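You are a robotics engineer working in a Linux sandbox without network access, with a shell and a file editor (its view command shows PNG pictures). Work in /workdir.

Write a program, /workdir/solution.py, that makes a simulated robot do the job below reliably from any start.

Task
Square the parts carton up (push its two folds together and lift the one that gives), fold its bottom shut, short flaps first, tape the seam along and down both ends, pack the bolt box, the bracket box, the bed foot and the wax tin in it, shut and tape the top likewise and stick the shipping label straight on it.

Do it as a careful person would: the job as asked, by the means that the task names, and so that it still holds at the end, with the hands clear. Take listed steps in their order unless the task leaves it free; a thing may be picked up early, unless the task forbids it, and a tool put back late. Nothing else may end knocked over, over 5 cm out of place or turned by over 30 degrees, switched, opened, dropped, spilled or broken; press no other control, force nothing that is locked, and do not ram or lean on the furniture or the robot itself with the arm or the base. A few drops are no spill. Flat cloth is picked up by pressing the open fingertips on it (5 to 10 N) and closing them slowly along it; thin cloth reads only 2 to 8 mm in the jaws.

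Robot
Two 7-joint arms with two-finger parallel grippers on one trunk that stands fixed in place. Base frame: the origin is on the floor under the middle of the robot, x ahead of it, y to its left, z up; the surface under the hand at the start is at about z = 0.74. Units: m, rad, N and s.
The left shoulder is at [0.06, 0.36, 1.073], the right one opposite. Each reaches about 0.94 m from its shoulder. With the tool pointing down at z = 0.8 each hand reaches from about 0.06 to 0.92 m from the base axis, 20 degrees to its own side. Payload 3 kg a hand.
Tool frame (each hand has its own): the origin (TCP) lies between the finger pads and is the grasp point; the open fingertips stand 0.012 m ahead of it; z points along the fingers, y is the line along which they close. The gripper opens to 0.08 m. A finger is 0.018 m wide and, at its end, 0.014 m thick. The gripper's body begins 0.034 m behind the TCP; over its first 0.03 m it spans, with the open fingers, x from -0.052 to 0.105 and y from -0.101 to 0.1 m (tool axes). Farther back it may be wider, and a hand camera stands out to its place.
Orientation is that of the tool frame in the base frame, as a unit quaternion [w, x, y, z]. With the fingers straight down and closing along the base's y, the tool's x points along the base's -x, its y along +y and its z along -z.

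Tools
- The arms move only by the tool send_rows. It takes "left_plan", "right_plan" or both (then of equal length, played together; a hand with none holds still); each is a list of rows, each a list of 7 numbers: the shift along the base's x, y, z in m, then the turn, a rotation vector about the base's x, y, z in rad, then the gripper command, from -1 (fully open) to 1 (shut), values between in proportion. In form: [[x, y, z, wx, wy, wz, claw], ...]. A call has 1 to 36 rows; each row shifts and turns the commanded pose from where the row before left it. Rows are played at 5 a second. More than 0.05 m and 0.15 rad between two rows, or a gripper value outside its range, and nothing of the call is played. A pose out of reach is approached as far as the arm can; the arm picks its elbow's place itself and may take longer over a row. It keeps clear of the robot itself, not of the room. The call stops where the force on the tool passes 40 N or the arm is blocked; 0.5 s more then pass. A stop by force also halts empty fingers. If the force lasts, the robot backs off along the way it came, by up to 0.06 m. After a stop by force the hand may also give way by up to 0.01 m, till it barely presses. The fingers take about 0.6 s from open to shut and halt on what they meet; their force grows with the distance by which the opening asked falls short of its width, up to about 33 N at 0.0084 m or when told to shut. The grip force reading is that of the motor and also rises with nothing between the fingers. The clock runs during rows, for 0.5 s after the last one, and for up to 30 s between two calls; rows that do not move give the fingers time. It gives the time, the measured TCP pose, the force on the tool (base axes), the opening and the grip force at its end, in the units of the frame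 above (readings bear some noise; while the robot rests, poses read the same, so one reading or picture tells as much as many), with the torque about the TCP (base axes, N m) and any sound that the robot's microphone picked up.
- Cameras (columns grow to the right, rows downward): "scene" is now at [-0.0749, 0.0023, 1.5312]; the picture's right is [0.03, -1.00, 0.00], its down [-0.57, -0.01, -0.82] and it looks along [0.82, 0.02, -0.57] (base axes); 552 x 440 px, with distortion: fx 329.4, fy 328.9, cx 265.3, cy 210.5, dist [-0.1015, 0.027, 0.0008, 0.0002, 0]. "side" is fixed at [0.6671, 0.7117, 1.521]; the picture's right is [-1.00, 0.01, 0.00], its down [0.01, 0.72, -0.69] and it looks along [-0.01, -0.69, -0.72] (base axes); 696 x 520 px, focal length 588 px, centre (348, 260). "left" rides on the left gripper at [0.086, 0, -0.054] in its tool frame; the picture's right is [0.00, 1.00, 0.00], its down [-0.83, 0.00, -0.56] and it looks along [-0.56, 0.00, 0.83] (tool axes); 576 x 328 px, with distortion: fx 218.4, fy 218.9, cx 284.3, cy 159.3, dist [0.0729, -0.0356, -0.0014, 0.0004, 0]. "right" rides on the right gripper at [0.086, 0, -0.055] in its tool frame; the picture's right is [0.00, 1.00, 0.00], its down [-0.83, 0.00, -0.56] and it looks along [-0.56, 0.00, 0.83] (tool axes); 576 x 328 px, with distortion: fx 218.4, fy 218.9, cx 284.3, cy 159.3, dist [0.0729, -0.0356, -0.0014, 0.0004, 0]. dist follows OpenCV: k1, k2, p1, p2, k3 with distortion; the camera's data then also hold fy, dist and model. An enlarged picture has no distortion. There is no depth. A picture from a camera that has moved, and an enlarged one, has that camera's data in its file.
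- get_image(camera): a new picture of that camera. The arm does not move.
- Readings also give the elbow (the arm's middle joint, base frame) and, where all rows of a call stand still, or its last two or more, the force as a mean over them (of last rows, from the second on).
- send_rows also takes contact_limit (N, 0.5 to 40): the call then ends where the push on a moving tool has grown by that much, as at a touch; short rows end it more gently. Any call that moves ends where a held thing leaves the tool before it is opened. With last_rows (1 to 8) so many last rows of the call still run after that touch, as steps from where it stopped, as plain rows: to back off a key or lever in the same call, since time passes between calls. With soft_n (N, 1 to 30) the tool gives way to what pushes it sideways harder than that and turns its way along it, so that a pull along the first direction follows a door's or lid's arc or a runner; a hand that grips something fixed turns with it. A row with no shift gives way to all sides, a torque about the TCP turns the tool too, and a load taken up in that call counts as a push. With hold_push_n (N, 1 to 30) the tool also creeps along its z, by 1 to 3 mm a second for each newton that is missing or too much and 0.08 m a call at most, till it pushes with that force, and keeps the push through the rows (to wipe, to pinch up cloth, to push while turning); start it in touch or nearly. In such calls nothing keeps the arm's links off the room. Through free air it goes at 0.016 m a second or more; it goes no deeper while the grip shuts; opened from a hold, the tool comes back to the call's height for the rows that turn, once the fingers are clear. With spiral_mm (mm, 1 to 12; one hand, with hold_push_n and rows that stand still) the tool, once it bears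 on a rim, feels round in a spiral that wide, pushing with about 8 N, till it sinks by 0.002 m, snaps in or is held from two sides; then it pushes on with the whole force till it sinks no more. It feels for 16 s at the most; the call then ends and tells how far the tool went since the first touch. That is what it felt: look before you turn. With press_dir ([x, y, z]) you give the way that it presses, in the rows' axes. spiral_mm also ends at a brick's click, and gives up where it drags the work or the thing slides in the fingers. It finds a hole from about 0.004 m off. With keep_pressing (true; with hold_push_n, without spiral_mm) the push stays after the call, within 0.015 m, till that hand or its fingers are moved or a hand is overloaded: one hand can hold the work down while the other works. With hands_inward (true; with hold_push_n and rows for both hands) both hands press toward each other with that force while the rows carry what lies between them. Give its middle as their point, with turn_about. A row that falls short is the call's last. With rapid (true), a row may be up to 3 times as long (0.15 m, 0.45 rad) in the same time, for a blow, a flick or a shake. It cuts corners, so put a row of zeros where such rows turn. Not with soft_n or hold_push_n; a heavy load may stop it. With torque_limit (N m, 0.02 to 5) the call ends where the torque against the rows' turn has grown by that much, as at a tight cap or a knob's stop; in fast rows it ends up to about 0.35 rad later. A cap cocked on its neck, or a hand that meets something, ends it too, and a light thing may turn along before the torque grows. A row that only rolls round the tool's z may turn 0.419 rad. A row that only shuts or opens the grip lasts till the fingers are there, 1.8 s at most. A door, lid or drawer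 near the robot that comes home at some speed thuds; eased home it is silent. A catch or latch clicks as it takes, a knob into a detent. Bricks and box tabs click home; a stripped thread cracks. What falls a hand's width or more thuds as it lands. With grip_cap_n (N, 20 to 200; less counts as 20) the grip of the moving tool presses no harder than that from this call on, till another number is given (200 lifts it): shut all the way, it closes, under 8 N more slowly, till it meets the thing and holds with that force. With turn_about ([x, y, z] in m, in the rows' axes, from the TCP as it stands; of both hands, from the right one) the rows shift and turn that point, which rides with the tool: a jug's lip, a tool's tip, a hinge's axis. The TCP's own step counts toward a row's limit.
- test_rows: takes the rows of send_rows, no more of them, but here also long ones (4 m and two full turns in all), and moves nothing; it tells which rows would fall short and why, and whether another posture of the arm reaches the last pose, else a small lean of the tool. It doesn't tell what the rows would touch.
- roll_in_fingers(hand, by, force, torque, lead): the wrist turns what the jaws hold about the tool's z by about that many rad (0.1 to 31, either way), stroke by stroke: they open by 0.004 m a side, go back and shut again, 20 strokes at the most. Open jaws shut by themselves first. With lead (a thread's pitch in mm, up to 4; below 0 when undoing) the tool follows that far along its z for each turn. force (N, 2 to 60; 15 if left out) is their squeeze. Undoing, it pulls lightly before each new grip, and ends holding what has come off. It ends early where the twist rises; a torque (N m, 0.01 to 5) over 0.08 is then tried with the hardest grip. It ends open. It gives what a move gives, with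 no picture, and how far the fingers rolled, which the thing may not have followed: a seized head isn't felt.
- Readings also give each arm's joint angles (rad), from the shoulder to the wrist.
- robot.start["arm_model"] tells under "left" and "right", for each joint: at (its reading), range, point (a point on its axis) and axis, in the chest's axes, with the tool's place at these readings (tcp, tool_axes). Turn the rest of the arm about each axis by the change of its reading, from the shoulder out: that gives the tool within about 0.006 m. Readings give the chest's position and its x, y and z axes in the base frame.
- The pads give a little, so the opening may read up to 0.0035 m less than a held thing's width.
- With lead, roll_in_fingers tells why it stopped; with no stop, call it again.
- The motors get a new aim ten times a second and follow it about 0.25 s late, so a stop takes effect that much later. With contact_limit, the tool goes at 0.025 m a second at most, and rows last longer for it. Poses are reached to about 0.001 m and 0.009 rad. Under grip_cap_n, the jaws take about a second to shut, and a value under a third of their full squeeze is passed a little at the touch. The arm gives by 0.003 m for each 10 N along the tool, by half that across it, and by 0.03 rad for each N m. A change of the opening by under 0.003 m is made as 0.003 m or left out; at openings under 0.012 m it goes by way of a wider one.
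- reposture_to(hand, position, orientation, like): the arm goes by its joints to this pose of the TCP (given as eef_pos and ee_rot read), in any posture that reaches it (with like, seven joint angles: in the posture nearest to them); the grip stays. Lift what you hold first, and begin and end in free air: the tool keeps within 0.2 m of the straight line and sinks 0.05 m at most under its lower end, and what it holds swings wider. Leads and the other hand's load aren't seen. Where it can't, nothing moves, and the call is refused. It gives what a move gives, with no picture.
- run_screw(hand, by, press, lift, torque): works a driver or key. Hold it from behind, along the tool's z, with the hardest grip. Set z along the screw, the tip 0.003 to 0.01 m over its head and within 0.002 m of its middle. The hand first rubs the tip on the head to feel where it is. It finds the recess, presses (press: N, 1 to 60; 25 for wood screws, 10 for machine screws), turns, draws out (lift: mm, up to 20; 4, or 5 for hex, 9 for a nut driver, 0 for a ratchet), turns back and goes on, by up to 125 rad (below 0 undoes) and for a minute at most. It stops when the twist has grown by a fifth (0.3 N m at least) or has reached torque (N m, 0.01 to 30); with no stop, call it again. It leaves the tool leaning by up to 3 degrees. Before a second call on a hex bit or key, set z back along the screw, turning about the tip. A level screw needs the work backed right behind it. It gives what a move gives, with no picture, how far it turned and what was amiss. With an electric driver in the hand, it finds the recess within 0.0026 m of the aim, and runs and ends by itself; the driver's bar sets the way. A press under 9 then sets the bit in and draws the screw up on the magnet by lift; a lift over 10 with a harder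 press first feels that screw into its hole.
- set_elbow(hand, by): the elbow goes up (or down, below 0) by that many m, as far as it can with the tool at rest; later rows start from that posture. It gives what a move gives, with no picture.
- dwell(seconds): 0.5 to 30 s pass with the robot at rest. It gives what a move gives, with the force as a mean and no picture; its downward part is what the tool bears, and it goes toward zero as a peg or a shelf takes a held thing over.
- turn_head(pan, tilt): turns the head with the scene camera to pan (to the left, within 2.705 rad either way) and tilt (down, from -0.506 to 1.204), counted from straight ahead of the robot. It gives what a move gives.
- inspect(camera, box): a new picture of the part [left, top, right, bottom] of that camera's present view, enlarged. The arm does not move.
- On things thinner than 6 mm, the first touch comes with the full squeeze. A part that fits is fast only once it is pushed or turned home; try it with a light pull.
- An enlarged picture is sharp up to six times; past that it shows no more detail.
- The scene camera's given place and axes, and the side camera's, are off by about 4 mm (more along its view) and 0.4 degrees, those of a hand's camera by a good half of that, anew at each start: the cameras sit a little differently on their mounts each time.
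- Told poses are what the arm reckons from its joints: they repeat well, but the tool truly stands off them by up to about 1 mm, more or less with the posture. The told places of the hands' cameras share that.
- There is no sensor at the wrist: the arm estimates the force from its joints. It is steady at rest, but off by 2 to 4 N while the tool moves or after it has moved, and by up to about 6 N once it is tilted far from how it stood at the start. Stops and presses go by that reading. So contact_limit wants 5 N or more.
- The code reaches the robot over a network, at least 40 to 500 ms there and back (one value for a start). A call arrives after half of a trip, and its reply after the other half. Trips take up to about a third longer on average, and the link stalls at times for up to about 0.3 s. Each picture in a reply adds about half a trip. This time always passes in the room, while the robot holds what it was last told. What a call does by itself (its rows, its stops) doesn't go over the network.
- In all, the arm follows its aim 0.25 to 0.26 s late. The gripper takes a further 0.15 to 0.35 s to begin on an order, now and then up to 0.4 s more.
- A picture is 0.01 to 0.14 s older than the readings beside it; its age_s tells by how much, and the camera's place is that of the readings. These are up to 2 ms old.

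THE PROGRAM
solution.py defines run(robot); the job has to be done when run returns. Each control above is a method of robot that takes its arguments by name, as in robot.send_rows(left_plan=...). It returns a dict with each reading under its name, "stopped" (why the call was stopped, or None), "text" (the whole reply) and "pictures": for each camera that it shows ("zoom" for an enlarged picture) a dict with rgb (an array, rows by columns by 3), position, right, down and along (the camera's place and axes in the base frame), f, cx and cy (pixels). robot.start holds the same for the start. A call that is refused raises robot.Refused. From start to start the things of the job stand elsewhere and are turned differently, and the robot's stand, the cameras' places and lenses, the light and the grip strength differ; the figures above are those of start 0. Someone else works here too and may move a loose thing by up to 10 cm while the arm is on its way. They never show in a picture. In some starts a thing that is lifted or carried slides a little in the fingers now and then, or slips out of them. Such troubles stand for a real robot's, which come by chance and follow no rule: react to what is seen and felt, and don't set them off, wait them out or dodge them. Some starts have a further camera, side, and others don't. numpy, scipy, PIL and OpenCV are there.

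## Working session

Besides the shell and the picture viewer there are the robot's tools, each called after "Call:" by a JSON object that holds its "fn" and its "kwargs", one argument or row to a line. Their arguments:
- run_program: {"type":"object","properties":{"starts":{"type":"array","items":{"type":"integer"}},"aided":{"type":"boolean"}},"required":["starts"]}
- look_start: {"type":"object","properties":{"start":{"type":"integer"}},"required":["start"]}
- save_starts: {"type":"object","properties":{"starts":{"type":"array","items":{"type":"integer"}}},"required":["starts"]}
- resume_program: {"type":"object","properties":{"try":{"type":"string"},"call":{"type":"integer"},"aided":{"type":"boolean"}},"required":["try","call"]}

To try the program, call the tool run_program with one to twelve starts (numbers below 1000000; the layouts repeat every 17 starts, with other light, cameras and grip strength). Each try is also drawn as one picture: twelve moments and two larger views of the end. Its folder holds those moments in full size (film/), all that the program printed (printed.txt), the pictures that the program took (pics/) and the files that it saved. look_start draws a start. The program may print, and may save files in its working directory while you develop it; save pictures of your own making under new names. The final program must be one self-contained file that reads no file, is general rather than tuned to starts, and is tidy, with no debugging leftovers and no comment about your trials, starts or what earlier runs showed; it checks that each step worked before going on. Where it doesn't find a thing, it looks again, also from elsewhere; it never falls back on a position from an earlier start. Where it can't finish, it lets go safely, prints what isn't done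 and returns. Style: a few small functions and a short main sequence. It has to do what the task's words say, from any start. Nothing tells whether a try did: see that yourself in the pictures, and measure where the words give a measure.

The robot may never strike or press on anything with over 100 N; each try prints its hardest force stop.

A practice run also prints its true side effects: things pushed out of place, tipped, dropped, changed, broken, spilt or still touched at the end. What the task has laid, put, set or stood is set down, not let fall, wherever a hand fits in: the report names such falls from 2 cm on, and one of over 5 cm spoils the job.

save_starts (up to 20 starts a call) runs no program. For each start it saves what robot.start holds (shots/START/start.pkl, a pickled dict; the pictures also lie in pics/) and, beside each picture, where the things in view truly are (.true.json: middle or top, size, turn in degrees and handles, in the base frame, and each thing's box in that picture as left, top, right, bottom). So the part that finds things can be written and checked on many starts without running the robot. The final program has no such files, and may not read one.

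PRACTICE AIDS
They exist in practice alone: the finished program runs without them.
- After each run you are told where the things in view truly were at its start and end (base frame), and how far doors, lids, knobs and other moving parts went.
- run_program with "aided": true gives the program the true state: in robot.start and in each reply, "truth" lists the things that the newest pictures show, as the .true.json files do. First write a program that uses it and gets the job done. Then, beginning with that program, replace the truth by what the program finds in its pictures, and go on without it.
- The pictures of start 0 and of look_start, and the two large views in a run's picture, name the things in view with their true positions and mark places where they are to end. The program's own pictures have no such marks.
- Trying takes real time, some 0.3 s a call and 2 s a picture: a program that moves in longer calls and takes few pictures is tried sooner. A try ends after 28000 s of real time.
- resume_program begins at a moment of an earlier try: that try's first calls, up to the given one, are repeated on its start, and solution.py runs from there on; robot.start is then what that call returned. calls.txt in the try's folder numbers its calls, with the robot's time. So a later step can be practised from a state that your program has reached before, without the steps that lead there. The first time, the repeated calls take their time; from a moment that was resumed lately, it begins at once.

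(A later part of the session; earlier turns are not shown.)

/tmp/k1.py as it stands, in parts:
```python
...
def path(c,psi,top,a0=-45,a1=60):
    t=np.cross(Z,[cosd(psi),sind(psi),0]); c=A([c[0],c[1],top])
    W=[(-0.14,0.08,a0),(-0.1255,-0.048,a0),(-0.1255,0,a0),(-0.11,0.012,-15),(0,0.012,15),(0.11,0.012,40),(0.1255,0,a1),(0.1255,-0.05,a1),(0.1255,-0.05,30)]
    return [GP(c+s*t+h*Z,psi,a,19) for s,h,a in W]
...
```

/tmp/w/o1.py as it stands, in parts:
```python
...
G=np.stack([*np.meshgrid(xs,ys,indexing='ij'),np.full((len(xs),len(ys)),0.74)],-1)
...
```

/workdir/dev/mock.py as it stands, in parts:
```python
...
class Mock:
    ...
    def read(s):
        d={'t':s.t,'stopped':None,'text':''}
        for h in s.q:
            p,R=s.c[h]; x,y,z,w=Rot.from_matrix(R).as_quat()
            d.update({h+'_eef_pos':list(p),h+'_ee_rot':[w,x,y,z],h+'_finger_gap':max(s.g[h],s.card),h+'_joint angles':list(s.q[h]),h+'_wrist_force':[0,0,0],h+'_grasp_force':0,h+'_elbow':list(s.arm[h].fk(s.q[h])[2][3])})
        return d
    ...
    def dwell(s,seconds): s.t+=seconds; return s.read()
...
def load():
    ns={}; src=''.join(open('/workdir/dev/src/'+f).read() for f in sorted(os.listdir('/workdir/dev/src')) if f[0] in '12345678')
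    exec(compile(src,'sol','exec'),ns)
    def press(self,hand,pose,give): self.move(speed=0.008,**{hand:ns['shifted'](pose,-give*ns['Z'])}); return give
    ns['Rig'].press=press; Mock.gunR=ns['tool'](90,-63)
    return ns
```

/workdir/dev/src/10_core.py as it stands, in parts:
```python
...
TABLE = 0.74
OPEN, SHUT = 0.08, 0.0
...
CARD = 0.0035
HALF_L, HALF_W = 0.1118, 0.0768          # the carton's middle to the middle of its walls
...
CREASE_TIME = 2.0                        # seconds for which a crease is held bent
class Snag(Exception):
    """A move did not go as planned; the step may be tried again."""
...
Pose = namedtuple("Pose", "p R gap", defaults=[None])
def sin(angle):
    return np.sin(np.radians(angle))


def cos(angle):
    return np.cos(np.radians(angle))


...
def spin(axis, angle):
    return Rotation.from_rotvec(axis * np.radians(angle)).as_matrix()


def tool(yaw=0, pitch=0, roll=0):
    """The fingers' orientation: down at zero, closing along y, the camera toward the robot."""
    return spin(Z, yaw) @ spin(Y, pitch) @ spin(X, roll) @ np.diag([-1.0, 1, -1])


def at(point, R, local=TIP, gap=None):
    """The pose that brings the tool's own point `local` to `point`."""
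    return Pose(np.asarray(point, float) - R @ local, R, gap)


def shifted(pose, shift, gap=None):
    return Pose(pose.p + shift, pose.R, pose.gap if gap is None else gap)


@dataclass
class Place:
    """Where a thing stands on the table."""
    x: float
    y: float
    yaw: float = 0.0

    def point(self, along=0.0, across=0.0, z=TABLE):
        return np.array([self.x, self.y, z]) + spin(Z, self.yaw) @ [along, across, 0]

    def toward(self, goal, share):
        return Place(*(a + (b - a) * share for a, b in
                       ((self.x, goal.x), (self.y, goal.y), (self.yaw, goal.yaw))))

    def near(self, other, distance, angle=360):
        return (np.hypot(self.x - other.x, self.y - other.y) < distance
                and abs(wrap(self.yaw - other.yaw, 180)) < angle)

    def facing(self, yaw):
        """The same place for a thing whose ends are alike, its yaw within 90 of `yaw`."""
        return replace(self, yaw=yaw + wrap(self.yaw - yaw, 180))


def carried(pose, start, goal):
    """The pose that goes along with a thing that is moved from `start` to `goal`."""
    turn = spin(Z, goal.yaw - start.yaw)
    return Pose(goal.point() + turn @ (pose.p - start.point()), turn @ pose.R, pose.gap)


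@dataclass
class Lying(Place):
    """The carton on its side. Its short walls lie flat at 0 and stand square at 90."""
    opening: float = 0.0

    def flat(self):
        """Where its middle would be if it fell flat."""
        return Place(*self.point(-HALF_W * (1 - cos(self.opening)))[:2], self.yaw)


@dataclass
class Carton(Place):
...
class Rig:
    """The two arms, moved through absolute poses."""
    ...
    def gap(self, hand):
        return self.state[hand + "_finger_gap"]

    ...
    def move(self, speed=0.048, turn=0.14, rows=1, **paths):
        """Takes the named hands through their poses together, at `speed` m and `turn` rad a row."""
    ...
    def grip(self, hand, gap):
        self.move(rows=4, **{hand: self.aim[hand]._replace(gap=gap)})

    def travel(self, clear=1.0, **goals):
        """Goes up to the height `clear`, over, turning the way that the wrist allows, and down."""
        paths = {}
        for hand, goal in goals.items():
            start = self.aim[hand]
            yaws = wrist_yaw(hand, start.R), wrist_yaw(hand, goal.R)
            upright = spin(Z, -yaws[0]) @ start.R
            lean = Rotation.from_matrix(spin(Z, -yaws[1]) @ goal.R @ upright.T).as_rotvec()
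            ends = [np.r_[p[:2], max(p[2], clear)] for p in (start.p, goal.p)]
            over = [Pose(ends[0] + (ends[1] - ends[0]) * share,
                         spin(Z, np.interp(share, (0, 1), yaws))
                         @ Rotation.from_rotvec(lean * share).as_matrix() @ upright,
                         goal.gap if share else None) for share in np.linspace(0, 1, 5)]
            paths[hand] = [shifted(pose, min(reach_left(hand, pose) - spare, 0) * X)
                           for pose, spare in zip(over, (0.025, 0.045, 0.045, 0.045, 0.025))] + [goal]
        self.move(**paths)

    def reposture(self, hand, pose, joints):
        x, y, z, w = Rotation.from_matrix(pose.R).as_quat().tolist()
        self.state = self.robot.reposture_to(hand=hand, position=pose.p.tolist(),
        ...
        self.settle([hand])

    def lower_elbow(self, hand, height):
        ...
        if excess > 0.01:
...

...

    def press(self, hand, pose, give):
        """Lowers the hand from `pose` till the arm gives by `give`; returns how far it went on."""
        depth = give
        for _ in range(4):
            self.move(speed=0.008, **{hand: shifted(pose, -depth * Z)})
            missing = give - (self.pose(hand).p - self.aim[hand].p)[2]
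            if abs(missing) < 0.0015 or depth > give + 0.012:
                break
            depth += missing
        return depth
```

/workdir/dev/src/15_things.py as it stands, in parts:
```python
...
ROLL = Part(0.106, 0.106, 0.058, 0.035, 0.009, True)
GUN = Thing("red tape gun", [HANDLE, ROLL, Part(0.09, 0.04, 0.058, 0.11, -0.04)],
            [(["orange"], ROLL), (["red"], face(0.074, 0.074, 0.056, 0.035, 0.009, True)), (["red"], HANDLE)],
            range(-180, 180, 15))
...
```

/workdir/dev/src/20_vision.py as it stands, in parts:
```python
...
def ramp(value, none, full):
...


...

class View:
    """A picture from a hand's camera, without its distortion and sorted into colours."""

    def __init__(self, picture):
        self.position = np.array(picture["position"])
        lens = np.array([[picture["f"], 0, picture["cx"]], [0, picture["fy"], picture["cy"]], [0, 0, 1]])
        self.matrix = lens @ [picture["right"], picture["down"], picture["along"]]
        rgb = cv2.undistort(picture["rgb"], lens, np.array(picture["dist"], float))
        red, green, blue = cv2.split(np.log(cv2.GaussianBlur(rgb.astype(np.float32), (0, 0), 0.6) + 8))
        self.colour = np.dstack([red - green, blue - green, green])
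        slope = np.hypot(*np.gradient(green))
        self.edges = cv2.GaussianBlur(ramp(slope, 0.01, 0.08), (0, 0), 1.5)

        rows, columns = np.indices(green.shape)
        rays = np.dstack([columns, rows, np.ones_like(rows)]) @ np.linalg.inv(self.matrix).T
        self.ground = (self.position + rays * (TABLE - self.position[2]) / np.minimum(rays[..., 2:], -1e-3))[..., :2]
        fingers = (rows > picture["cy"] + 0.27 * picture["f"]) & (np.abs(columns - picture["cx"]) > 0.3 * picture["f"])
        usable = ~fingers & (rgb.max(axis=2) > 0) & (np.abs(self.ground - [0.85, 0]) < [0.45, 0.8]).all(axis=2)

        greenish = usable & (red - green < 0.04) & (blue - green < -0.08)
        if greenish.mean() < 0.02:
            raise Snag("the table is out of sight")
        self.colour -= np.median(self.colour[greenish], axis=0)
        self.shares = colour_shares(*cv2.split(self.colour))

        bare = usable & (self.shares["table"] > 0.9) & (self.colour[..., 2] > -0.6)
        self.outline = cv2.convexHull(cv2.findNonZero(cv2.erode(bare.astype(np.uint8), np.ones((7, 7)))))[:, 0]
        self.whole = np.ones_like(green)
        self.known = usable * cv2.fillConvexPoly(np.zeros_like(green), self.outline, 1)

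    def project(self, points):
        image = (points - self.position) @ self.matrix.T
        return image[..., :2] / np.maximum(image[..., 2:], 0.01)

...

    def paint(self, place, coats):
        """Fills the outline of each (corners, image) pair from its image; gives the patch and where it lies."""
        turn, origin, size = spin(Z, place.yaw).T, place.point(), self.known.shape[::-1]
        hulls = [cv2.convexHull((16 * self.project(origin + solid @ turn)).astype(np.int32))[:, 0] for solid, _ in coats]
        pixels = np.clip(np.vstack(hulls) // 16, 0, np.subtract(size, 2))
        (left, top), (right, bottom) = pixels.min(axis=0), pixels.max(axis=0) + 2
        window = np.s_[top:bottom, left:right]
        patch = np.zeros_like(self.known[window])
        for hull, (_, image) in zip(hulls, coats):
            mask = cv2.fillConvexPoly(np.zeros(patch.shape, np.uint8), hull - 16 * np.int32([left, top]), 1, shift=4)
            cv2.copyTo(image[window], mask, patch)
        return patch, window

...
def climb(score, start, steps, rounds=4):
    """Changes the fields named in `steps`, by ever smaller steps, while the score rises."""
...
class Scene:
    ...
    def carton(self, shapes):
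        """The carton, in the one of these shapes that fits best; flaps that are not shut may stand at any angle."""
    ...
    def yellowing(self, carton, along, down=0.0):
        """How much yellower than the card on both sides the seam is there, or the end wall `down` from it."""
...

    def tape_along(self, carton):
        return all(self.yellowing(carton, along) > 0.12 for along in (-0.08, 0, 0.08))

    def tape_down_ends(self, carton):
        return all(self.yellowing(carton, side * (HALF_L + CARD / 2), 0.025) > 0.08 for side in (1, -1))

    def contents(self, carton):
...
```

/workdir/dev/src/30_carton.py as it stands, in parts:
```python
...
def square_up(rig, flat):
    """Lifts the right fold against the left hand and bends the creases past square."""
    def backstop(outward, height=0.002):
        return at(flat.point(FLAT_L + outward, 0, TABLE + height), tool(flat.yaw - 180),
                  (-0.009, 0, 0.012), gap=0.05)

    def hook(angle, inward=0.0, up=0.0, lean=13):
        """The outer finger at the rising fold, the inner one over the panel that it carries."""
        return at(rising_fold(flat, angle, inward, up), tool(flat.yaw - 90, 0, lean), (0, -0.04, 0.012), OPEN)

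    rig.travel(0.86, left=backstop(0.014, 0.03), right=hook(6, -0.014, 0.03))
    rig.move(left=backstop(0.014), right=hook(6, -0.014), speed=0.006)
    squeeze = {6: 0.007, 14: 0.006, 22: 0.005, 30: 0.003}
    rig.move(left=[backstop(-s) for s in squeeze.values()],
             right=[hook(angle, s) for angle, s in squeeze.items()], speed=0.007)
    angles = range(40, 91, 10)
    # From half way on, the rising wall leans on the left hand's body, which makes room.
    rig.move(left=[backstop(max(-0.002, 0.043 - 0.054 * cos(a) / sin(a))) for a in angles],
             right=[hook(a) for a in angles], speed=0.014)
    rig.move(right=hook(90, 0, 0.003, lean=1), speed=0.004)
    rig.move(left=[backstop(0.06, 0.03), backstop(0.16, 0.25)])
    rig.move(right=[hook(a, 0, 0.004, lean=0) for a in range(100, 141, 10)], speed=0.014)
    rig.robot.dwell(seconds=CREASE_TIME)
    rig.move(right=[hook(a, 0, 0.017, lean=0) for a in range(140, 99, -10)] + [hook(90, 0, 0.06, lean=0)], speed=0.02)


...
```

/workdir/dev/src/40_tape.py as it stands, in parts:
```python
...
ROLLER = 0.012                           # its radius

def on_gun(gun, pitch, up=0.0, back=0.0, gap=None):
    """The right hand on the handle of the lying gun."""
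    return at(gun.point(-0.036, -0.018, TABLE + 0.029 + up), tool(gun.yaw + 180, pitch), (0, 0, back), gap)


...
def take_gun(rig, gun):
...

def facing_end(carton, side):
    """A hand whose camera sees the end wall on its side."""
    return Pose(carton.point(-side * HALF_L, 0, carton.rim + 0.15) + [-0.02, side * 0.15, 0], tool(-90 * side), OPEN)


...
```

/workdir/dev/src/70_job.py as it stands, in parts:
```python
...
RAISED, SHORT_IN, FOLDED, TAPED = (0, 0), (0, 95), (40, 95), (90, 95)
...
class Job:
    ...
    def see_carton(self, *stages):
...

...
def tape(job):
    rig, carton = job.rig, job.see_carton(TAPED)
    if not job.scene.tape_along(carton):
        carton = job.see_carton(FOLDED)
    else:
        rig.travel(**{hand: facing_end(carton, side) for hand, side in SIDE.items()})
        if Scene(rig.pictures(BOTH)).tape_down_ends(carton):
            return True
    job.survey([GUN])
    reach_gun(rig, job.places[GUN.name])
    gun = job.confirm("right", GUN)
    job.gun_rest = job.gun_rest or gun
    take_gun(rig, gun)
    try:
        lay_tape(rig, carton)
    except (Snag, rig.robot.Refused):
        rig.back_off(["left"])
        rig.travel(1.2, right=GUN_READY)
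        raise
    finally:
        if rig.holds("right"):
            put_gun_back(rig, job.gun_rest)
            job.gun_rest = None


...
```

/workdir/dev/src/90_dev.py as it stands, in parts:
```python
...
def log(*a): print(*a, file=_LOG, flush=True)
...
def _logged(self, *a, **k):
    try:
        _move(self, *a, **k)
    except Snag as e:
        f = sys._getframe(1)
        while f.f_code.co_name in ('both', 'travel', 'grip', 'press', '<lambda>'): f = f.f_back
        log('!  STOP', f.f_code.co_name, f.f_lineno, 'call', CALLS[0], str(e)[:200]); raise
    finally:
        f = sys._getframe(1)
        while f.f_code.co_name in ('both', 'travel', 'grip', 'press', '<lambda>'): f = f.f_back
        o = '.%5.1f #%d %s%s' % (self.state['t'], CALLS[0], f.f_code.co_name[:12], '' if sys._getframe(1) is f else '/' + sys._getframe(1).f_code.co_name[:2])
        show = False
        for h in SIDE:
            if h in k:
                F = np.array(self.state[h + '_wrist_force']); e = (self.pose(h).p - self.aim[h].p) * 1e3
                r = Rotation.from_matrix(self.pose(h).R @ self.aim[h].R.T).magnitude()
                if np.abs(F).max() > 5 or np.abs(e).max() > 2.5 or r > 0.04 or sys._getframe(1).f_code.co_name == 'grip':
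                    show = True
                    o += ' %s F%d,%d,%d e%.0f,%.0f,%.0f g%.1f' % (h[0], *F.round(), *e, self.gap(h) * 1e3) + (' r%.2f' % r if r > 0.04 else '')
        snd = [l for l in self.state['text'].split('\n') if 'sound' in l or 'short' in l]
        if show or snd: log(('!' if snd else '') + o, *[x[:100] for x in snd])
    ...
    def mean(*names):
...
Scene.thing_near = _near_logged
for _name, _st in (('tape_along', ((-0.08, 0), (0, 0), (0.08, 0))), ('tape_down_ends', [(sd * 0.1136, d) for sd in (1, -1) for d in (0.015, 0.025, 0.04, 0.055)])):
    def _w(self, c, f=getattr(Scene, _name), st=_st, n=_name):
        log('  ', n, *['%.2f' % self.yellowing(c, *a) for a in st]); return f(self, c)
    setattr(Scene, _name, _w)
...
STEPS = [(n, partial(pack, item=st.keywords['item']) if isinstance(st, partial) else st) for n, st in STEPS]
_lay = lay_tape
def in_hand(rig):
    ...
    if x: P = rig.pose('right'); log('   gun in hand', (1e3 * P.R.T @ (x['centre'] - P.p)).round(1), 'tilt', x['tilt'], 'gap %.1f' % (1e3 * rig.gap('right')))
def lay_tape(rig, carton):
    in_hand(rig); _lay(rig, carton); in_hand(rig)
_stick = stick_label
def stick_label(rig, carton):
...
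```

View /tmp/m.png

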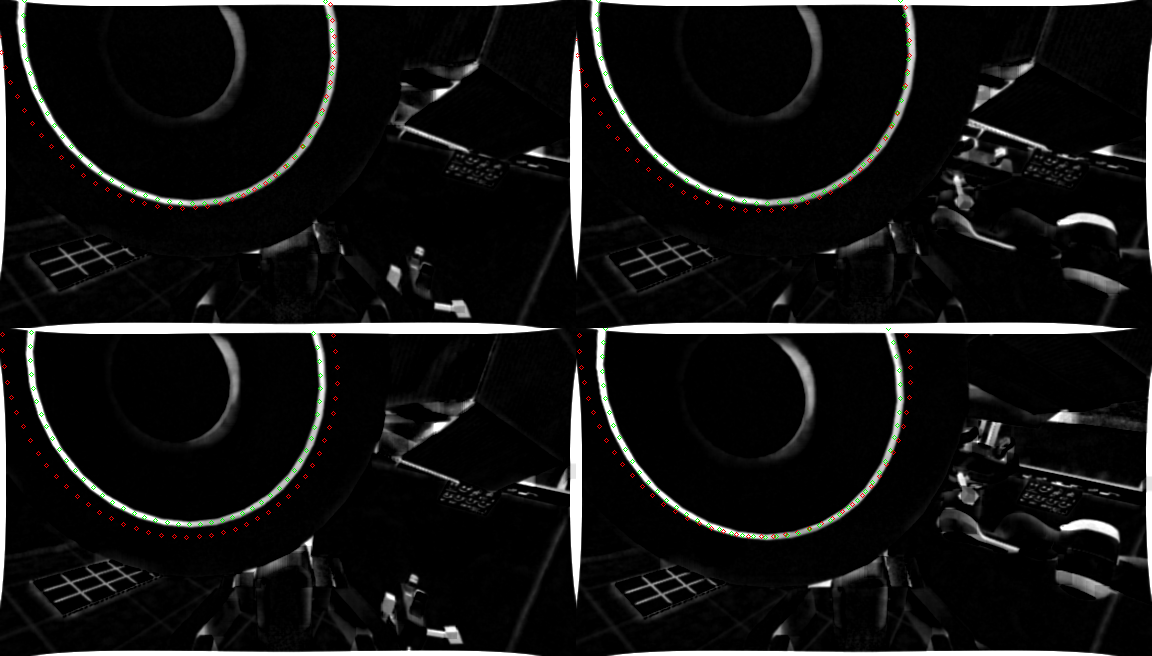

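```bash
cd /workdir/dev; cp -r src /tmp/w/src_049; python3 - <<'E'
import re
p='src/20_vision.py'; s=open(p).read()
old=s[s.index('class View:'):s.index('        self.colour = np.dstack')]
new='''class Picture:
    """A picture from a hand's camera, without its distortion and in logarithms of its colours."""

    def __init__(self, picture):
        self.position = np.array(picture["position"])
        lens = np.array([[picture["f"], 0, picture["cx"]], [0, picture["fy"], picture["cy"]], [0, 0, 1]])
        self.matrix = lens @ [picture["right"], picture["down"], picture["along"]]
        rgb = cv2.undistort(picture["rgb"], lens, np.array(picture["dist"], float))
        self.filled = rgb.max(axis=2) > 0
        self.channels = cv2.split(np.log(cv2.GaussianBlur(rgb.astype(np.float32), (0, 0), 0.6) + 8))

    def project(self, points):
        image = (points - self.position) @ self.matrix.T
        return image[..., :2] / np.maximum(image[..., 2:], 0.01)

    def sample(self, image, points):
        return cv2.remap(image, self.project(points).astype(np.float32), None, cv2.INTER_LINEAR)

    def near_dark_lines(self):
        """1 on thin dark lines, falling to 0 at 40 pixels from them."""
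        darker = cv2.morphologyEx(self.channels[0], cv2.MORPH_BLACKHAT, np.ones((13, 13)))
        lines = cv2.erode(np.uint8(darker > 0.6), np.ones((2, 2))) & self.filled
        return cv2.GaussianBlur(ramp(cv2.distanceTransform(1 - lines, cv2.DIST_L2, 5), 40, 0), (0, 0), 2)


class View(Picture):
    """A picture of the table, sorted into colours."""

    def __init__(self, picture):
        super().__init__(picture)
        red, green, blue = self.channels
'''
s=s.replace(old,new)
s=s.replace("usable = ~fingers & (rgb.max(axis=2) > 0) &","usable = ~fingers & self.filled &")
i=s.rindex('    def project(self, points):'); j=s.index('    def paint(self')
s=s[:i]+s[j:]
open(p,'w').write(s)

p='src/10_core.py'; s=open(p).read()
i=s.index('    def press(self')
s=s[:i]+'''    def press(self, hand, pose, give, direction=-Z):
        """Takes the hand on from `pose` till the arm gives by `give`; returns how far it went on."""
        depth = give
        for _ in range(8):
            self.move(speed=0.008, **{hand: shifted(pose, depth * direction)})
            missing = give - (self.aim[hand].p - self.pose(hand).p) @ direction
            if abs(missing) < 0.2 * give or depth > 0.024:
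                break
            depth += missing
        return depth
'''
open(p,'w').write(s)

p='src/40_tape.py'; s=open(p).read()
i=s.index('def on_gun'); j=s.index('def facing_end')
s=s[:i]+'''@dataclass
class Hold:
    """How the gun sits in the right hand: its shifts, and how far its head has sagged."""
    along: float = 0.0
    across: float = 0.0
    up: float = 0.0
    sag: float = 0.0


def on_gun(gun, hold=Hold(), up=0.0, back=0.0, gap=None):
    """The right hand on the handle of the lying gun."""
    return at(gun.point(-0.036 - hold.along, -0.018, TABLE + 0.029 + up),
              tool(gun.yaw + 180, 23 + hold.sag), (0, 0, back), gap)


def roller_at(carton, hold, along, z, tilt, across=0.0):
    """The right hand with the gun's roller there and its handle tilted toward the robot."""
    frame = spin(Z, carton.yaw) @ spin(Y, -tilt)
    return Pose(carton.point(along, across, z) + frame @ [0.0325, 0, 0.178 + hold.along],
                frame @ tool(90, hold.sag - 67))


GUN_READY = roller_at(Place(0.76, -0.24, -25), Hold(), 0, 0.88, 15)
ELBOW_OUT = {"left": [-0.85, 0.6, 1.4, 2.0, -0.7, 0.95, 0.0],
             "right": [-1.0, 1.1, 1.3, 1.9, -1.4, 0.85, -2.4]}


def see_hold(rig, start, **steps):
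    """Measures the hold by the dark ring around the gun's hub, which lies right under the hand's camera."""
    picture, hand = Picture(*rig.pictures(["right"])), rig.pose("right")
    lines, angles = picture.near_dark_lines(), np.arange(95, 266, 5)
    ring = np.c_[ROLL.along + 0.0375 * cos(angles), ROLL.across + 0.0375 * sin(angles), TABLE + 0.056 + 0 * angles]

    def score(hold):
        grasp = on_gun(Place(0, 0), hold)
        points = hand.p + (ring + [0, hold.across, hold.up] - grasp.p) @ grasp.R @ hand.R.T
        return picture.sample(lines, points[None]).mean()

    match, hold = climb(score, start, steps, 6)
    if match < 0.93:
        raise Snag("the gun sits badly in the fingers")
    return hold


def reach_gun(rig, gun):
    rig.reposture("right", on_gun(gun, up=0.2), ELBOW_OUT["right"])
    rig.move(right=on_gun(gun, back=0.07, gap=OPEN))


def grip_gun(rig, gun):
    rig.move(right=[on_gun(gun, back=0.05), on_gun(gun)], speed=0.015)
    rig.grip("right", SHUT)
    if not 0.016 < rig.gap("right") < 0.028:
        raise Snag("missed the gun's handle")
    return see_hold(rig, Hold(), along=0.003, across=0.003, up=0.003)


def lift_gun(rig, gun, hold):
    rig.move(right=on_gun(gun, up=0.04), speed=0.02)
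    rig.move(right=[on_gun(gun, up=0.2), GUN_READY])
    return see_hold(rig, hold, along=0.003, sag=2)


def put_gun_back(rig, gun, hold):
    rig.move(right=[on_gun(gun, hold, up=0.2), on_gun(gun, hold, up=0.03)])
    rig.move(right=on_gun(gun, hold), speed=0.008)
    rig.grip("right", 0.06)
    rig.move(right=[on_gun(gun, hold, back=0.07), on_gun(gun, up=0.2)], speed=0.03)


'''+s[j:]
i=s.index('def lay_tape')
s=s[:i]+'''def lay_tape(rig, carton, hold):
    """Runs a strip up the far end, along the seam and down the near end, and cuts it.

    The left hand holds the flaps shut ahead of the roller, then steadies the carton from the side.
    The right elbow is kept out to the side, so that the wrist never has to bend backward.
    """
    def roller(along, height, tilt, across=0.0):
        return roller_at(carton, hold, along, carton.rim + height, tilt, across)

    def feel_end(side, guess, height, tilt):
        """Presses the roller on an end wall; returns where along the carton that wall lies."""
        start = guess + side * (ROLLER + 0.004)
        depth = rig.press("right", roller(start, height, tilt), 0.004, -side * spin(Z, carton.yaw) @ X)
        return start - side * (depth + pressed)

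    def on_both_flaps(height, across=0.0):
        return at(carton.point(-0.075, across, carton.rim + height), tool(carton.yaw, -12), gap=OPEN)

    def on_edge(height, outward=0.0, lean=60):
        return at(carton.point(-0.06, HALF_W - 0.018 + outward, carton.rim + height),
                  tool(carton.yaw + 105, lean), (-0.009, 0, 0.012), gap=0.05)

    length, pressed, down, elbow = 2 * HALF_L + CARD, ROLLER - 0.007, -0.058, carton.rim + 0.2
    rig.reposture("left", on_both_flaps(0.15), ELBOW_OUT["left"])
    rig.move(left=on_both_flaps(0.07))
    rig.move(left=on_both_flaps(0.008), speed=0.014)
    rig.press("left", on_both_flaps(0.006), 0.011)
    rig.move(right=roller(length / 2 + 0.045, 0.03, -45))
    rig.lower_elbow("right", elbow)
    rig.move(right=roller(length / 2 + 0.028, down, -50))
    far = feel_end(1, length / 2, down, -50)
    rig.move(right=roller(far + pressed, -0.002, -50), speed=0.007)
    for step in (far + 0.006, 0.011, -34), (far + 0.001, 0.017, -19), (far - 0.006, 0.017, -3):
        rig.move(right=roller(*step), speed=0.007, turn=0.1)
        rig.lower_elbow("right", elbow)
    top = ROLLER - rig.press("right", roller(far - 0.006, ROLLER, -3), 0.0055)
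    rig.move(right=roller(0.04, top, -3), speed=0.01)

    rig.move(left=[on_both_flaps(0.04), on_both_flaps(0.05, 0.13), on_edge(0.04, 0.05, 40), on_edge(0.02)])
    rig.lower_elbow("left", carton.rim + 0.25)
    rig.press("left", on_edge(0.003), 0.011)
    near = far - length
    rig.move(right=roller(near + 0.004, top, -3), speed=0.012)
    rig.move(right=[roller(near - 0.012, ROLLER, -3), roller(near - 0.02, ROLLER, 15), roller(near - 0.02, -0.005, 70)],
             speed=0.007)
    wall = feel_end(-1, near, -0.005, 70) - pressed
    rig.move(right=roller(wall, down, 70), speed=0.007)
    rig.move(right=[roller(wall, down, 45), roller(wall - 0.002, down, 25)], turn=0.08)
    rig.move(right=roller(wall - 0.035, down, 25), speed=0.01)

    rig.move(left=on_edge(0.05, 0.04), speed=0.02)
    rig.move(right=[roller(wall - 0.04, 0.05, 20), roller(-0.1, 0.05, 10, -0.1)])
    rig.lower_elbow("right", 1.17)
    rig.move(right=GUN_READY)
'''
open(p,'w').write(s)

p='src/70_job.py'; s=open(p).read()
s=s.replace('''    take_gun(rig, gun)
    try:
        lay_tape(rig, carton)
''','''    hold = grip_gun(rig, gun)
    try:
        hold = lift_gun(rig, gun, hold)
        lay_tape(rig, carton, hold)
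''').replace("put_gun_back(rig, job.gun_rest)","put_gun_back(rig, job.gun_rest, hold)")
open(p,'w').write(s)

p='src/90_dev.py'; s=open(p).read()
i=s.index('_lay = lay_tape'); j=s.index('_stick = stick_label')
s=s[:i]+'''_see_hold = see_hold
def true_hold(rig):
    x = TRUTH.get(GUN.name)
    if not x: return ''
    P = rig.pose('right'); fr = P.R @ tool(90, -67).T; c, h = [1e3 * fr.T @ (np.array(v) - P.p) for v in (x['centre'], x['handles'][0])]
    return 'true al%.1f y%.1f sag%.1f' % (11 - (c[2] + h[2]) / 2, c[1], -np.degrees(np.arctan2(h[1] - c[1], h[2] - c[2])))
def see_hold(rig, start, **k):
    h = _see_hold(rig, start, **k); log('   hold al%.1f ac%.1f up%.1f sag%.1f' % (1e3 * h.along, 1e3 * h.across, 1e3 * h.up, h.sag), true_hold(rig), 'gap %.1f' % (1e3 * rig.gap('right'))); return h
_lay = lay_tape
def lay_tape(rig, carton, hold):
    _lay(rig, carton, hold)
    with suppress(Snag): see_hold(rig, hold, along=0.003, sag=2)
_press = Rig.press
def _press_logged(self, hand, pose, give, *a):
    d = _press(self, hand, pose, give, *a)
    if a: log('   felt wall %.1f' % (1e3 * d - 11))
    return d
Rig.press = _press_logged
'''+s[j:]
s=s.replace("('both', 'travel', 'grip', 'press', '<lambda>')","('both', 'travel', 'grip', 'press', '_press_logged', 'feel_end', '<lambda>')")
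open(p,'w').write(s)
E
cat > /tmp/w/r2.py <<'E'
import sys; sys.path.insert(0,'/workdir/dev'); import vd,glob; G=vd.load(); globals().update(G)
class R:
    def __init__(s,P,H): s.P=P; s.H=H
    def pictures(s,c): return [s.P['right']]
    def pose(s,h): return Pose(*s.H['right'][:2])
c0=G['climb']; M=[]
def cl(*a):
    r=c0(*a); M.append(r[0]); return r
G['climb']=cl
for f in sorted(glob.glob('/workdir/runs/049*/L*tape.pkl')):
    d=pickle.load(open(f,'rb')); P,T,H=d[:3]; x=T.get('red tape gun')
    if not x or x['centre'][2]<0.9: continue
    r=R(P,H); h=_see_hold(r,Hold(),along=0.003,across=0.003,up=0.003); o='%s al%.1f ac%.1f up%.1f m%.3f |'%(f[14:-4],1e3*h.along,1e3*h.across,1e3*h.up,M[-1])
    for da,ds in (0.008,0),(-0.008,0),(0,8),(0,-6),(0.01,6),(-0.01,6):
        try: g=_see_hold(r,replace(h,along=h.along+da,sag=ds),along=0.003,sag=2); o+=' %.1f,%.1f'%(1e3*(g.along-h.along),g.sag)
        except Snag: o+=' X%.2f'%M[-1]
    print(o)
E
python3 /tmp/w/r2.py
```

```text
049_start17/L14_tape al-0.7 ac-1.9 up-0.7 m0.988 | -0.1,0.1 -0.1,0.1 -0.2,0.2 0.1,-0.1 -0.1,0.1 -0.3,0.2
049_start17/L15_tape al0.4 ac-2.3 up-0.4 m0.988 | 0.1,-0.1 -0.1,0.1 -0.1,0.1 -0.0,0.0 0.1,-0.1 -0.2,0.1
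049_start17/L18_tape al-0.8 ac-1.6 up-1.5 m0.989 | 0.1,-0.1 -0.1,0.1 -0.1,0.1 0.1,-0.1 0.1,-0.1 -0.1,0.1
049_start17/L19_tape al0.2 ac-1.8 up-1.3 m0.988 | -0.2,0.1 -0.2,0.2 -0.3,0.2 0.0,0.0 -0.1,0.1 -0.3,0.3
049_start17/L24_tape al0.0 ac-1.9 up-1.0 m0.988 | -0.1,0.1 -0.2,0.2 -0.2,0.2 -0.0,0.0 -0.0,0.0 -0.2,0.1
049_start17/L25_tape al0.1 ac-2.0 up-1.5 m0.988 | -0.1,0.1 -0.2,0.2 -0.2,0.2 0.0,0.0 -0.0,0.0 -0.2,0.2
049_start17/L44_tape al0.1 ac-1.7 up-0.5 m0.989 | -0.2,0.2 -0.1,0.1 -0.2,0.2 0.0,0.0 -0.1,0.1 -0.2,0.2
049_start17/L45_tape al-0.5 ac-2.3 up0.1 m0.989 | -0.2,0.1 -0.3,0.2 -0.2,0.2 0.0,0.0 -0.1,0.1 -0.3,0.2
049_start17/L50_tape al0.3 ac-1.7 up-0.7 m0.988 | -0.1,0.1 -0.1,0.1 -0.1,0.1 0.1,-0.1 -0.0,0.1 -0.1,0.1
049_start17/L51_tape al0.1 ac-2.3 up-0.1 m0.988 | 0.1,-0.1 -0.3,0.2 -0.2,0.1 0.0,0.0 -0.1,0.1 -0.2,0.2
049_start17/L56_tape al-1.2 ac-2.1 up-1.3 m0.988 | -0.2,0.1 -0.2,0.2 -0.2,0.2 0.0,0.0 -0.2,0.2 -0.3,0.2
049_start20/L12_tape al0.2 ac1.2 up-4.3 m0.989 | 0.1,-0.1 -0.1,0.1 -0.1,0.1 0.0,0.0 0.1,-0.1 -0.2,0.1
049_start20/L13_tape al0.0 ac0.7 up-5.6 m0.988 | 0.0,-0.1 -0.2,0.2 -0.1,0.1 -0.0,0.0 -0.1,0.1 -0.3,0.2
049_start20/L32_tape al0.4 ac0.8 up-4.5 m0.988 | 0.1,-0.1 -0.2,0.2 -0.2,0.2 0.0,0.0 -0.1,0.1 -0.2,0.1
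049_start20/L33_tape al-2.7 ac0.2 up-1.8 m0.988 | 0.0,-0.1 -0.2,0.2 -0.1,0.1 0.0,0.0 -0.1,0.1 -0.2,0.1
049_start20/L38_tape al-1.2 ac1.0 up-3.6 m0.989 | 0.1,-0.1 0.1,-0.1 -0.1,0.1 0.0,0.0 0.1,-0.1 0.0,-0.1
049_start20/L39_tape al-1.0 ac0.8 up-4.0 m0.989 | 0.1,-0.1 -0.0,0.0 -0.1,0.1 0.0,0.0 0.1,-0.1 0.0,0.0
```

```bash
cd /workdir/dev; echo "FIRST = 5; LAST = 6" > t7.py; ./mk t7.py
```

```text
(no output)
```

Call:
{"fn": "resume_program", "kwargs": {
  "try": "049_start17",
  "call": 78,
  "aided": true
}}

```text
start 17: the program ran to its end; ended at 278 s after 61 calls; force stops 0; side effects: none; picture: runs/051_start17/film.png
truly, at the start (base frame, m): parts carton middle [0.671, 0.064, 0.742], turned -86.0 degrees; bolt box middle [0.893, 0.164, 0.756], turned 136.0 degrees; parts carton inside top [0.627, 0.061, 0.818], turned -86.0 degrees; bracket box middle [0.895, -0.18, 0.757], turned -3.0 degrees; bed foot middle [0.67, 0.346, 0.758], turned 161.0 degrees; wax tin middle [0.79, -0.465, 0.752], turned -170.0 degrees; shipping label middle [0.8, 0.323, 0.815], turned -74.0 degrees; label feeder middle [0.83, 0.331, 0.777], turned -74.0 degrees; parts carton left bottom flap middle [0.584, 0.094, 0.748], turned to 0.0 degrees (shut 90.0, open 0.0); parts carton left wall middle [0.669, 0.1, 0.748], turned to 2.0 degrees (shut 90.0, open 0.0); parts carton right bottom flap middle [0.599, -0.126, 0.744], turned to -0.0 degrees (shut 90.0, open 0.0); parts carton back bottom flap middle [0.593, -0.091, 0.751], turned to 0.0 degrees (shut 90.0, open 0.0); parts carton left top flap middle [0.754, 0.105, 0.748], turned to 0.0 degrees (shut 90.0, open 0.0); parts carton front bottom flap middle [0.583, 0.059, 0.742], turned to 0.0 degrees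 (shut 90.0, open 0.0); parts carton front top flap middle [0.76, 0.07, 0.742], turned to 0.0 degrees (shut 90.0, open 0.0); parts carton right wall middle [0.684, -0.12, 0.744], turned to 2.0 degrees (shut 90.0, open 0.0)
truly, at the end (base frame, m): parts carton middle [0.604, 0.001, 0.866], turned -47.0 degrees; bolt box middle [0.704, 0.46, 0.756], turned 101.0 degrees; parts carton inside top [0.66, 0.053, 0.911], turned -47.0 degrees; bracket box middle [0.663, -0.497, 0.757], turned 53.0 degrees; bed foot middle [0.67, 0.346, 0.758], turned 161.0 degrees; wax tin middle [0.79, -0.465, 0.752], turned -170.0 degrees; shipping label middle [0.8, 0.323, 0.815], turned -74.0 degrees; parts carton right bottom flap middle [0.714, -0.002, 0.909], turned to 95.8 degrees (shut 90.0, open 0.0); parts carton left bottom flap middle [0.611, 0.103, 0.912], turned to 91.4 degrees (shut 90.0, open 0.0); parts carton right wall middle [0.739, -0.031, 0.866], turned to 87.4 degrees (shut 90.0, open 0.0); parts carton left wall middle [0.586, 0.132, 0.866], turned to 87.4 degrees (shut 90.0, open 0.0); parts carton front bottom flap middle [0.632, 0.027, 0.917], turned to 90.3 degrees (shut 90.0, open 0.0); parts carton back bottom flap middle [0.693, 0.075, 0.917], turned to 90.5 degrees (shut 90.0, open 0.0); parts carton back wall middle [0.721, 0.101, 0.866], turned to 92.6 degrees (shut 90.0, open 0.0); parts carton right top flap middle [0.739, -0.031, 0.782], turned to -0.0 degrees (shut 90.0, open 0.0); parts carton left top flap middle [0.586, 0.132, 0.782], turned to 0.0 degrees (shut 90.0, open 0.0)
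truly, parts that move: parts carton left bottom flap turns from 90 (shut) to 0 (open) degrees: 0 at the start, 0 to 91.6 on the way, 91.4 at the end; parts carton left wall turns from 90 (shut) to 0 (open) degrees: 2 at the start, 2 to 87.4 on the way, 87.4 at the end; parts carton right bottom flap turns from 90 (shut) to 0 (open) degrees: -0 at the start, -0 to 95.8 on the way, 95.8 at the end; parts carton back bottom flap turns from 90 (shut) to 0 (open) degrees: 0 at the start, 0 to 90.5 on the way, 90.5 at the end; parts carton left top flap turns from 90 (shut) to 0 (open) degrees: 0 at the start, 0 to 0 on the way, 0 at the end; parts carton front bottom flap turns from 90 (shut) to 0 (open) degrees: 0 at the start, 0 to 90.3 on the way, 90.3 at the end; parts carton front top flap turns from 90 (shut) to 0 (open) degrees: 0 at the start, 0 to 1.7 on the way, 1.7 at the end; parts carton right wall turns from 90 (shut) to 0 (open) degrees: 2 at the start, 2 to 87.4 on the way, 87.4 at the end
```

```bash
cd /workdir; dev/lg 1 '^zzz'
```

```text
11:04:34
== 051_start17
166.1 #3 L01 tape x0.659 y0.047 ya-47 DN lo47 sh93 sk-3
! saw DN lo90 sh95 e-4,6,-0.2
 tape_along -0.04 -0.17 -0.02
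 saw DN lo50 sh79 e-4,4,0.5
173.2 #6 L02 tape* x0.659 y0.047 ya-47 DN lo47 sh93 sk-3
 near red tape gun moved 2,-2,2 e2.0,-0.3,0.5
.177.1 #8 grip_gun/gr r F-2,-2,-3 e0,1,0 g21.8
177.1 #9 L03 tape* x0.659 y0.047 ya-47 DN lo47 sh93 sk-3
 hold al0.1 ac-1.1 up0.0 sag0.0 true al-2.4 y0.1 sag0.2 gap 21.8
.178.2 #10 lift_gun r F0,0,-8 e-0,0,-1 g21.8
.183.2 #11 lift_gun r F0,1,-7 e1,0,0 g21.8
183.2 #12 L04 tape* x0.659 y0.047 ya-47 DN lo47 sh93 sk-3 | red tape gun 0.771,-0.244,1.033 y-24 t90
 hold al-1.2 ac-1.1 up0.0 sag1.9 true al-2.6 y0.4 sag0.1 gap 21.8
.189.4 #15 lay_tape l F2,1,10 e1,-0,4 g79.4
.190.3 #16 lay_tape/pr l F-1,4,19 e1,0,7 g78.7
.191.1 #17 lay_tape/pr l F-1,3,27 e1,0,11 g78.7
.193.5 #18 lay_tape r F0,0,-8 e1,1,1 g21.8
.195.9 #20 lay_tape r F1,1,-8 e1,1,0 g21.8
.196.9 #21 lay_tape/pr r F3,-3,-7 e2,-2,1 g21.8
 felt wall -7.0
.199.1 #22 lay_tape r F4,-2,-6 e2,-2,2 g21.8
.201.4 #23 lay_tape r F3,0,-8 e-0,1,-0 g21.8
.204.9 #25 lay_tape r F1,0,-7 e-0,1,0 g21.8
.208.6 #27 lay_tape r F2,2,-7 e0,1,-0 g21.8
.210.8 #29 lay_tape/pr r F3,0,3 e-1,1,4 g21.8
.211.6 #30 lay_tape/pr r F3,0,6 e-1,1,5 g21.8
.213.7 #31 lay_tape r F2,-2,6 e-0,1,5 g21.8
.218.9 #32 lay_tape l F1,6,-1 e1,0,-0 g49.9
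.221.4 #34 lay_tape/pr l F-3,9,20 e0,1,8 g49.9
.222.1 #35 lay_tape/pr l F-4,9,28 e1,1,11 g49.9
.225.1 #36 lay_tape r F-2,3,0 e-2,2,3 g21.8
.234.3 #38 lay_tape r F2,0,-6 e-0,0,1 g21.8
.235.2 #39 lay_tape/pr r F0,-2,-8 e0,1,1 g21.8
.236.0 #40 lay_tape/pr r F-3,2,-6 e-2,2,1 g21.8
.236.8 #41 lay_tape/pr r F-3,3,-5 e-3,3,1 g21.8
 felt wall -2.0
.239.0 #42 lay_tape r F-2,3,-6 e-3,3,2 g21.8
.241.7 #43 lay_tape r F-10,9,2 e-8,6,6 g21.8
.243.1 #44 lay_tape r F1,-1,-6 e0,0,2 g21.8
.247.0 #46 lay_tape r F-1,1,-8 e1,2,1 g21.8
.250.3 #48 lay_tape r F-1,2,-8 e1,1,1 g21.8
250.3 #49 L05 tape* x0.662 y0.051 ya-47 DN lo90 sh94 sk-3
 hold al-1.2 ac-1.1 up0.0 sag2.0 true al-1.7 y-0.1 sag0.1 gap 21.8
.255.3 #50 put_gun_back r F1,0,-7 e0,2,0 g21.8
.259.3 #52 put_gun_back/gr r F0,0,-2 e1,1,1 g59.8
274.3 #58 L06 tape x0.662 y0.051 ya-47 DN lo90 sh94 sk-3
 saw DN lo90 sh95 e-1,4,-0.2
 tape_along 0.48 0.50 0.58
278.1 #61 L07 tape* x0.662 y0.051 ya-47 DN lo90 sh94 sk-3
 tape_down_ends 0.44 0.42 0.41 0.42 0.80 0.70 0.74 0.53
DONE t=278
```

```bash
cd /workdir/dev; python3 - <<'E'
def sub(p,a,b,n=1):
    s=open(p).read(); assert s.count(a)>=1,(p,a); open(p,'w').write(s.replace(a,b))
sub('src/10_core.py','''    def travel(self''','''    def wait(self, seconds):
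        self.state = self.robot.dwell(seconds=seconds)

    def travel(self''')
sub('src/30_carton.py','rig.robot.dwell(seconds=CREASE_TIME)','rig.wait(CREASE_TIME)')
sub('src/40_tape.py','''    picture, hand = Picture''','''    rig.wait(1.0)
    picture, hand = Picture''')
sub('src/20_vision.py','''        return all(self.yellowing(carton, along) > 0.12 for along in (-0.08, 0, 0.08))
''','''        """The share of the seam that is taped."""
        return np.mean([self.yellowing(carton, along) > 0.12 for along in np.linspace(-0.09, 0.09, 10)])
''')
sub('src/20_vision.py','''        return all(self.yellowing(carton, side * (HALF_L + CARD / 2), 0.025) > 0.08 for side in (1, -1))
''','''        return all(self.yellowing(carton, side * (HALF_L + CARD / 2), down) > 0.12
                   for side, down in product((1, -1), (0.025, 0.04)))
''')
sub('src/70_job.py','''    if not job.scene.tape_along(carton):
        carton = job.see_carton(FOLDED)
''','''    if job.scene.tape_along(carton) < 1:
        carton = job.see_carton(FOLDED, TAPED)
''')
sub('src/70_job.py','''    if not job.scene.tape_along(carton):
        job.rim''','''    if job.scene.tape_along(carton) < 0.5:
        job.rim''')
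sub('src/90_dev.py',"((-0.08, 0), (0, 0), (0.08, 0))","[(a, 0) for a in np.linspace(-0.09, 0.09, 10)]")
sub('src/90_dev.py',"*['%.2f' % self.yellowing(c, *a) for a in st]","*['%d' % (100 * self.yellowing(c, *a)) for a in st]")
E
./mk t0.py; cat /tmp/w/m12.py | head -30
```

```text
import sys; sys.argv=['x']+sys.argv[1:]; sys.path.insert(0,'/tmp/w')
from m8 import *
import m8
g=plan_fetching.__globals__
class S:
    def inside_table(s, points): return np.minimum(points[:, 0] - 0.545, 0.53 - np.abs(points[:, 1]))
    def contents(s,c): return np.zeros((2,2,2,3))
for n in map(int,sys.argv[1:]):
    W=world(n); m=mock.Mock(); job=Job(m); job.places={k:v[0] for k,v in W.items()}; job.scene=S(); o='%2d'%n
    job.survey=lambda t:None; job.confirm=lambda h,t: job.places[t.name]
    c=Carton(**vars(job.spot()),long_flaps=-65,short_flaps=-42); job.see_carton=lambda *s: job.flat_spot() if s[0] is FLAT else c
    def mi(job,item,gr,way,clear):
        global o
        m=mock.Mock(quiet=True); job.rig=Rig(m); m.card=item.parts[0].width; m.margin=0.0; m.margin2=0.02; m.quiet=False; p=job.places[item.name]
        m.boxes=boxes({t.name:(job.places[t.name],t.parts) for t in job.loose if t is not item})+(carton_boxes(c) if clear>0.9 else [])
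        move_item(job,item,gr,way,clear); R=gr.put.R@gr.pick.R.T; q=gr.put.p-R@(gr.pick.p-p.point())
        job.places[item.name]=Place(q[0],q[1],p.yaw+np.degrees(np.arctan2(R[1,0],R[0,0]))); o+=' | '+item.name[:3]+' '+show(gr)+(str(q[:2]) if len(way)==1 else '')
        if len(way)>1: job.loose.remove(item)
    g['move_item']=mi
    try:
        for _ in range(5):
            if gather(job): break
        for it in ITEMS:
            for _ in range(3):
                if it in job.loose: pack(job,it)
    except Snag as e: o+=' SNAG %s'%e
    print(o)
```

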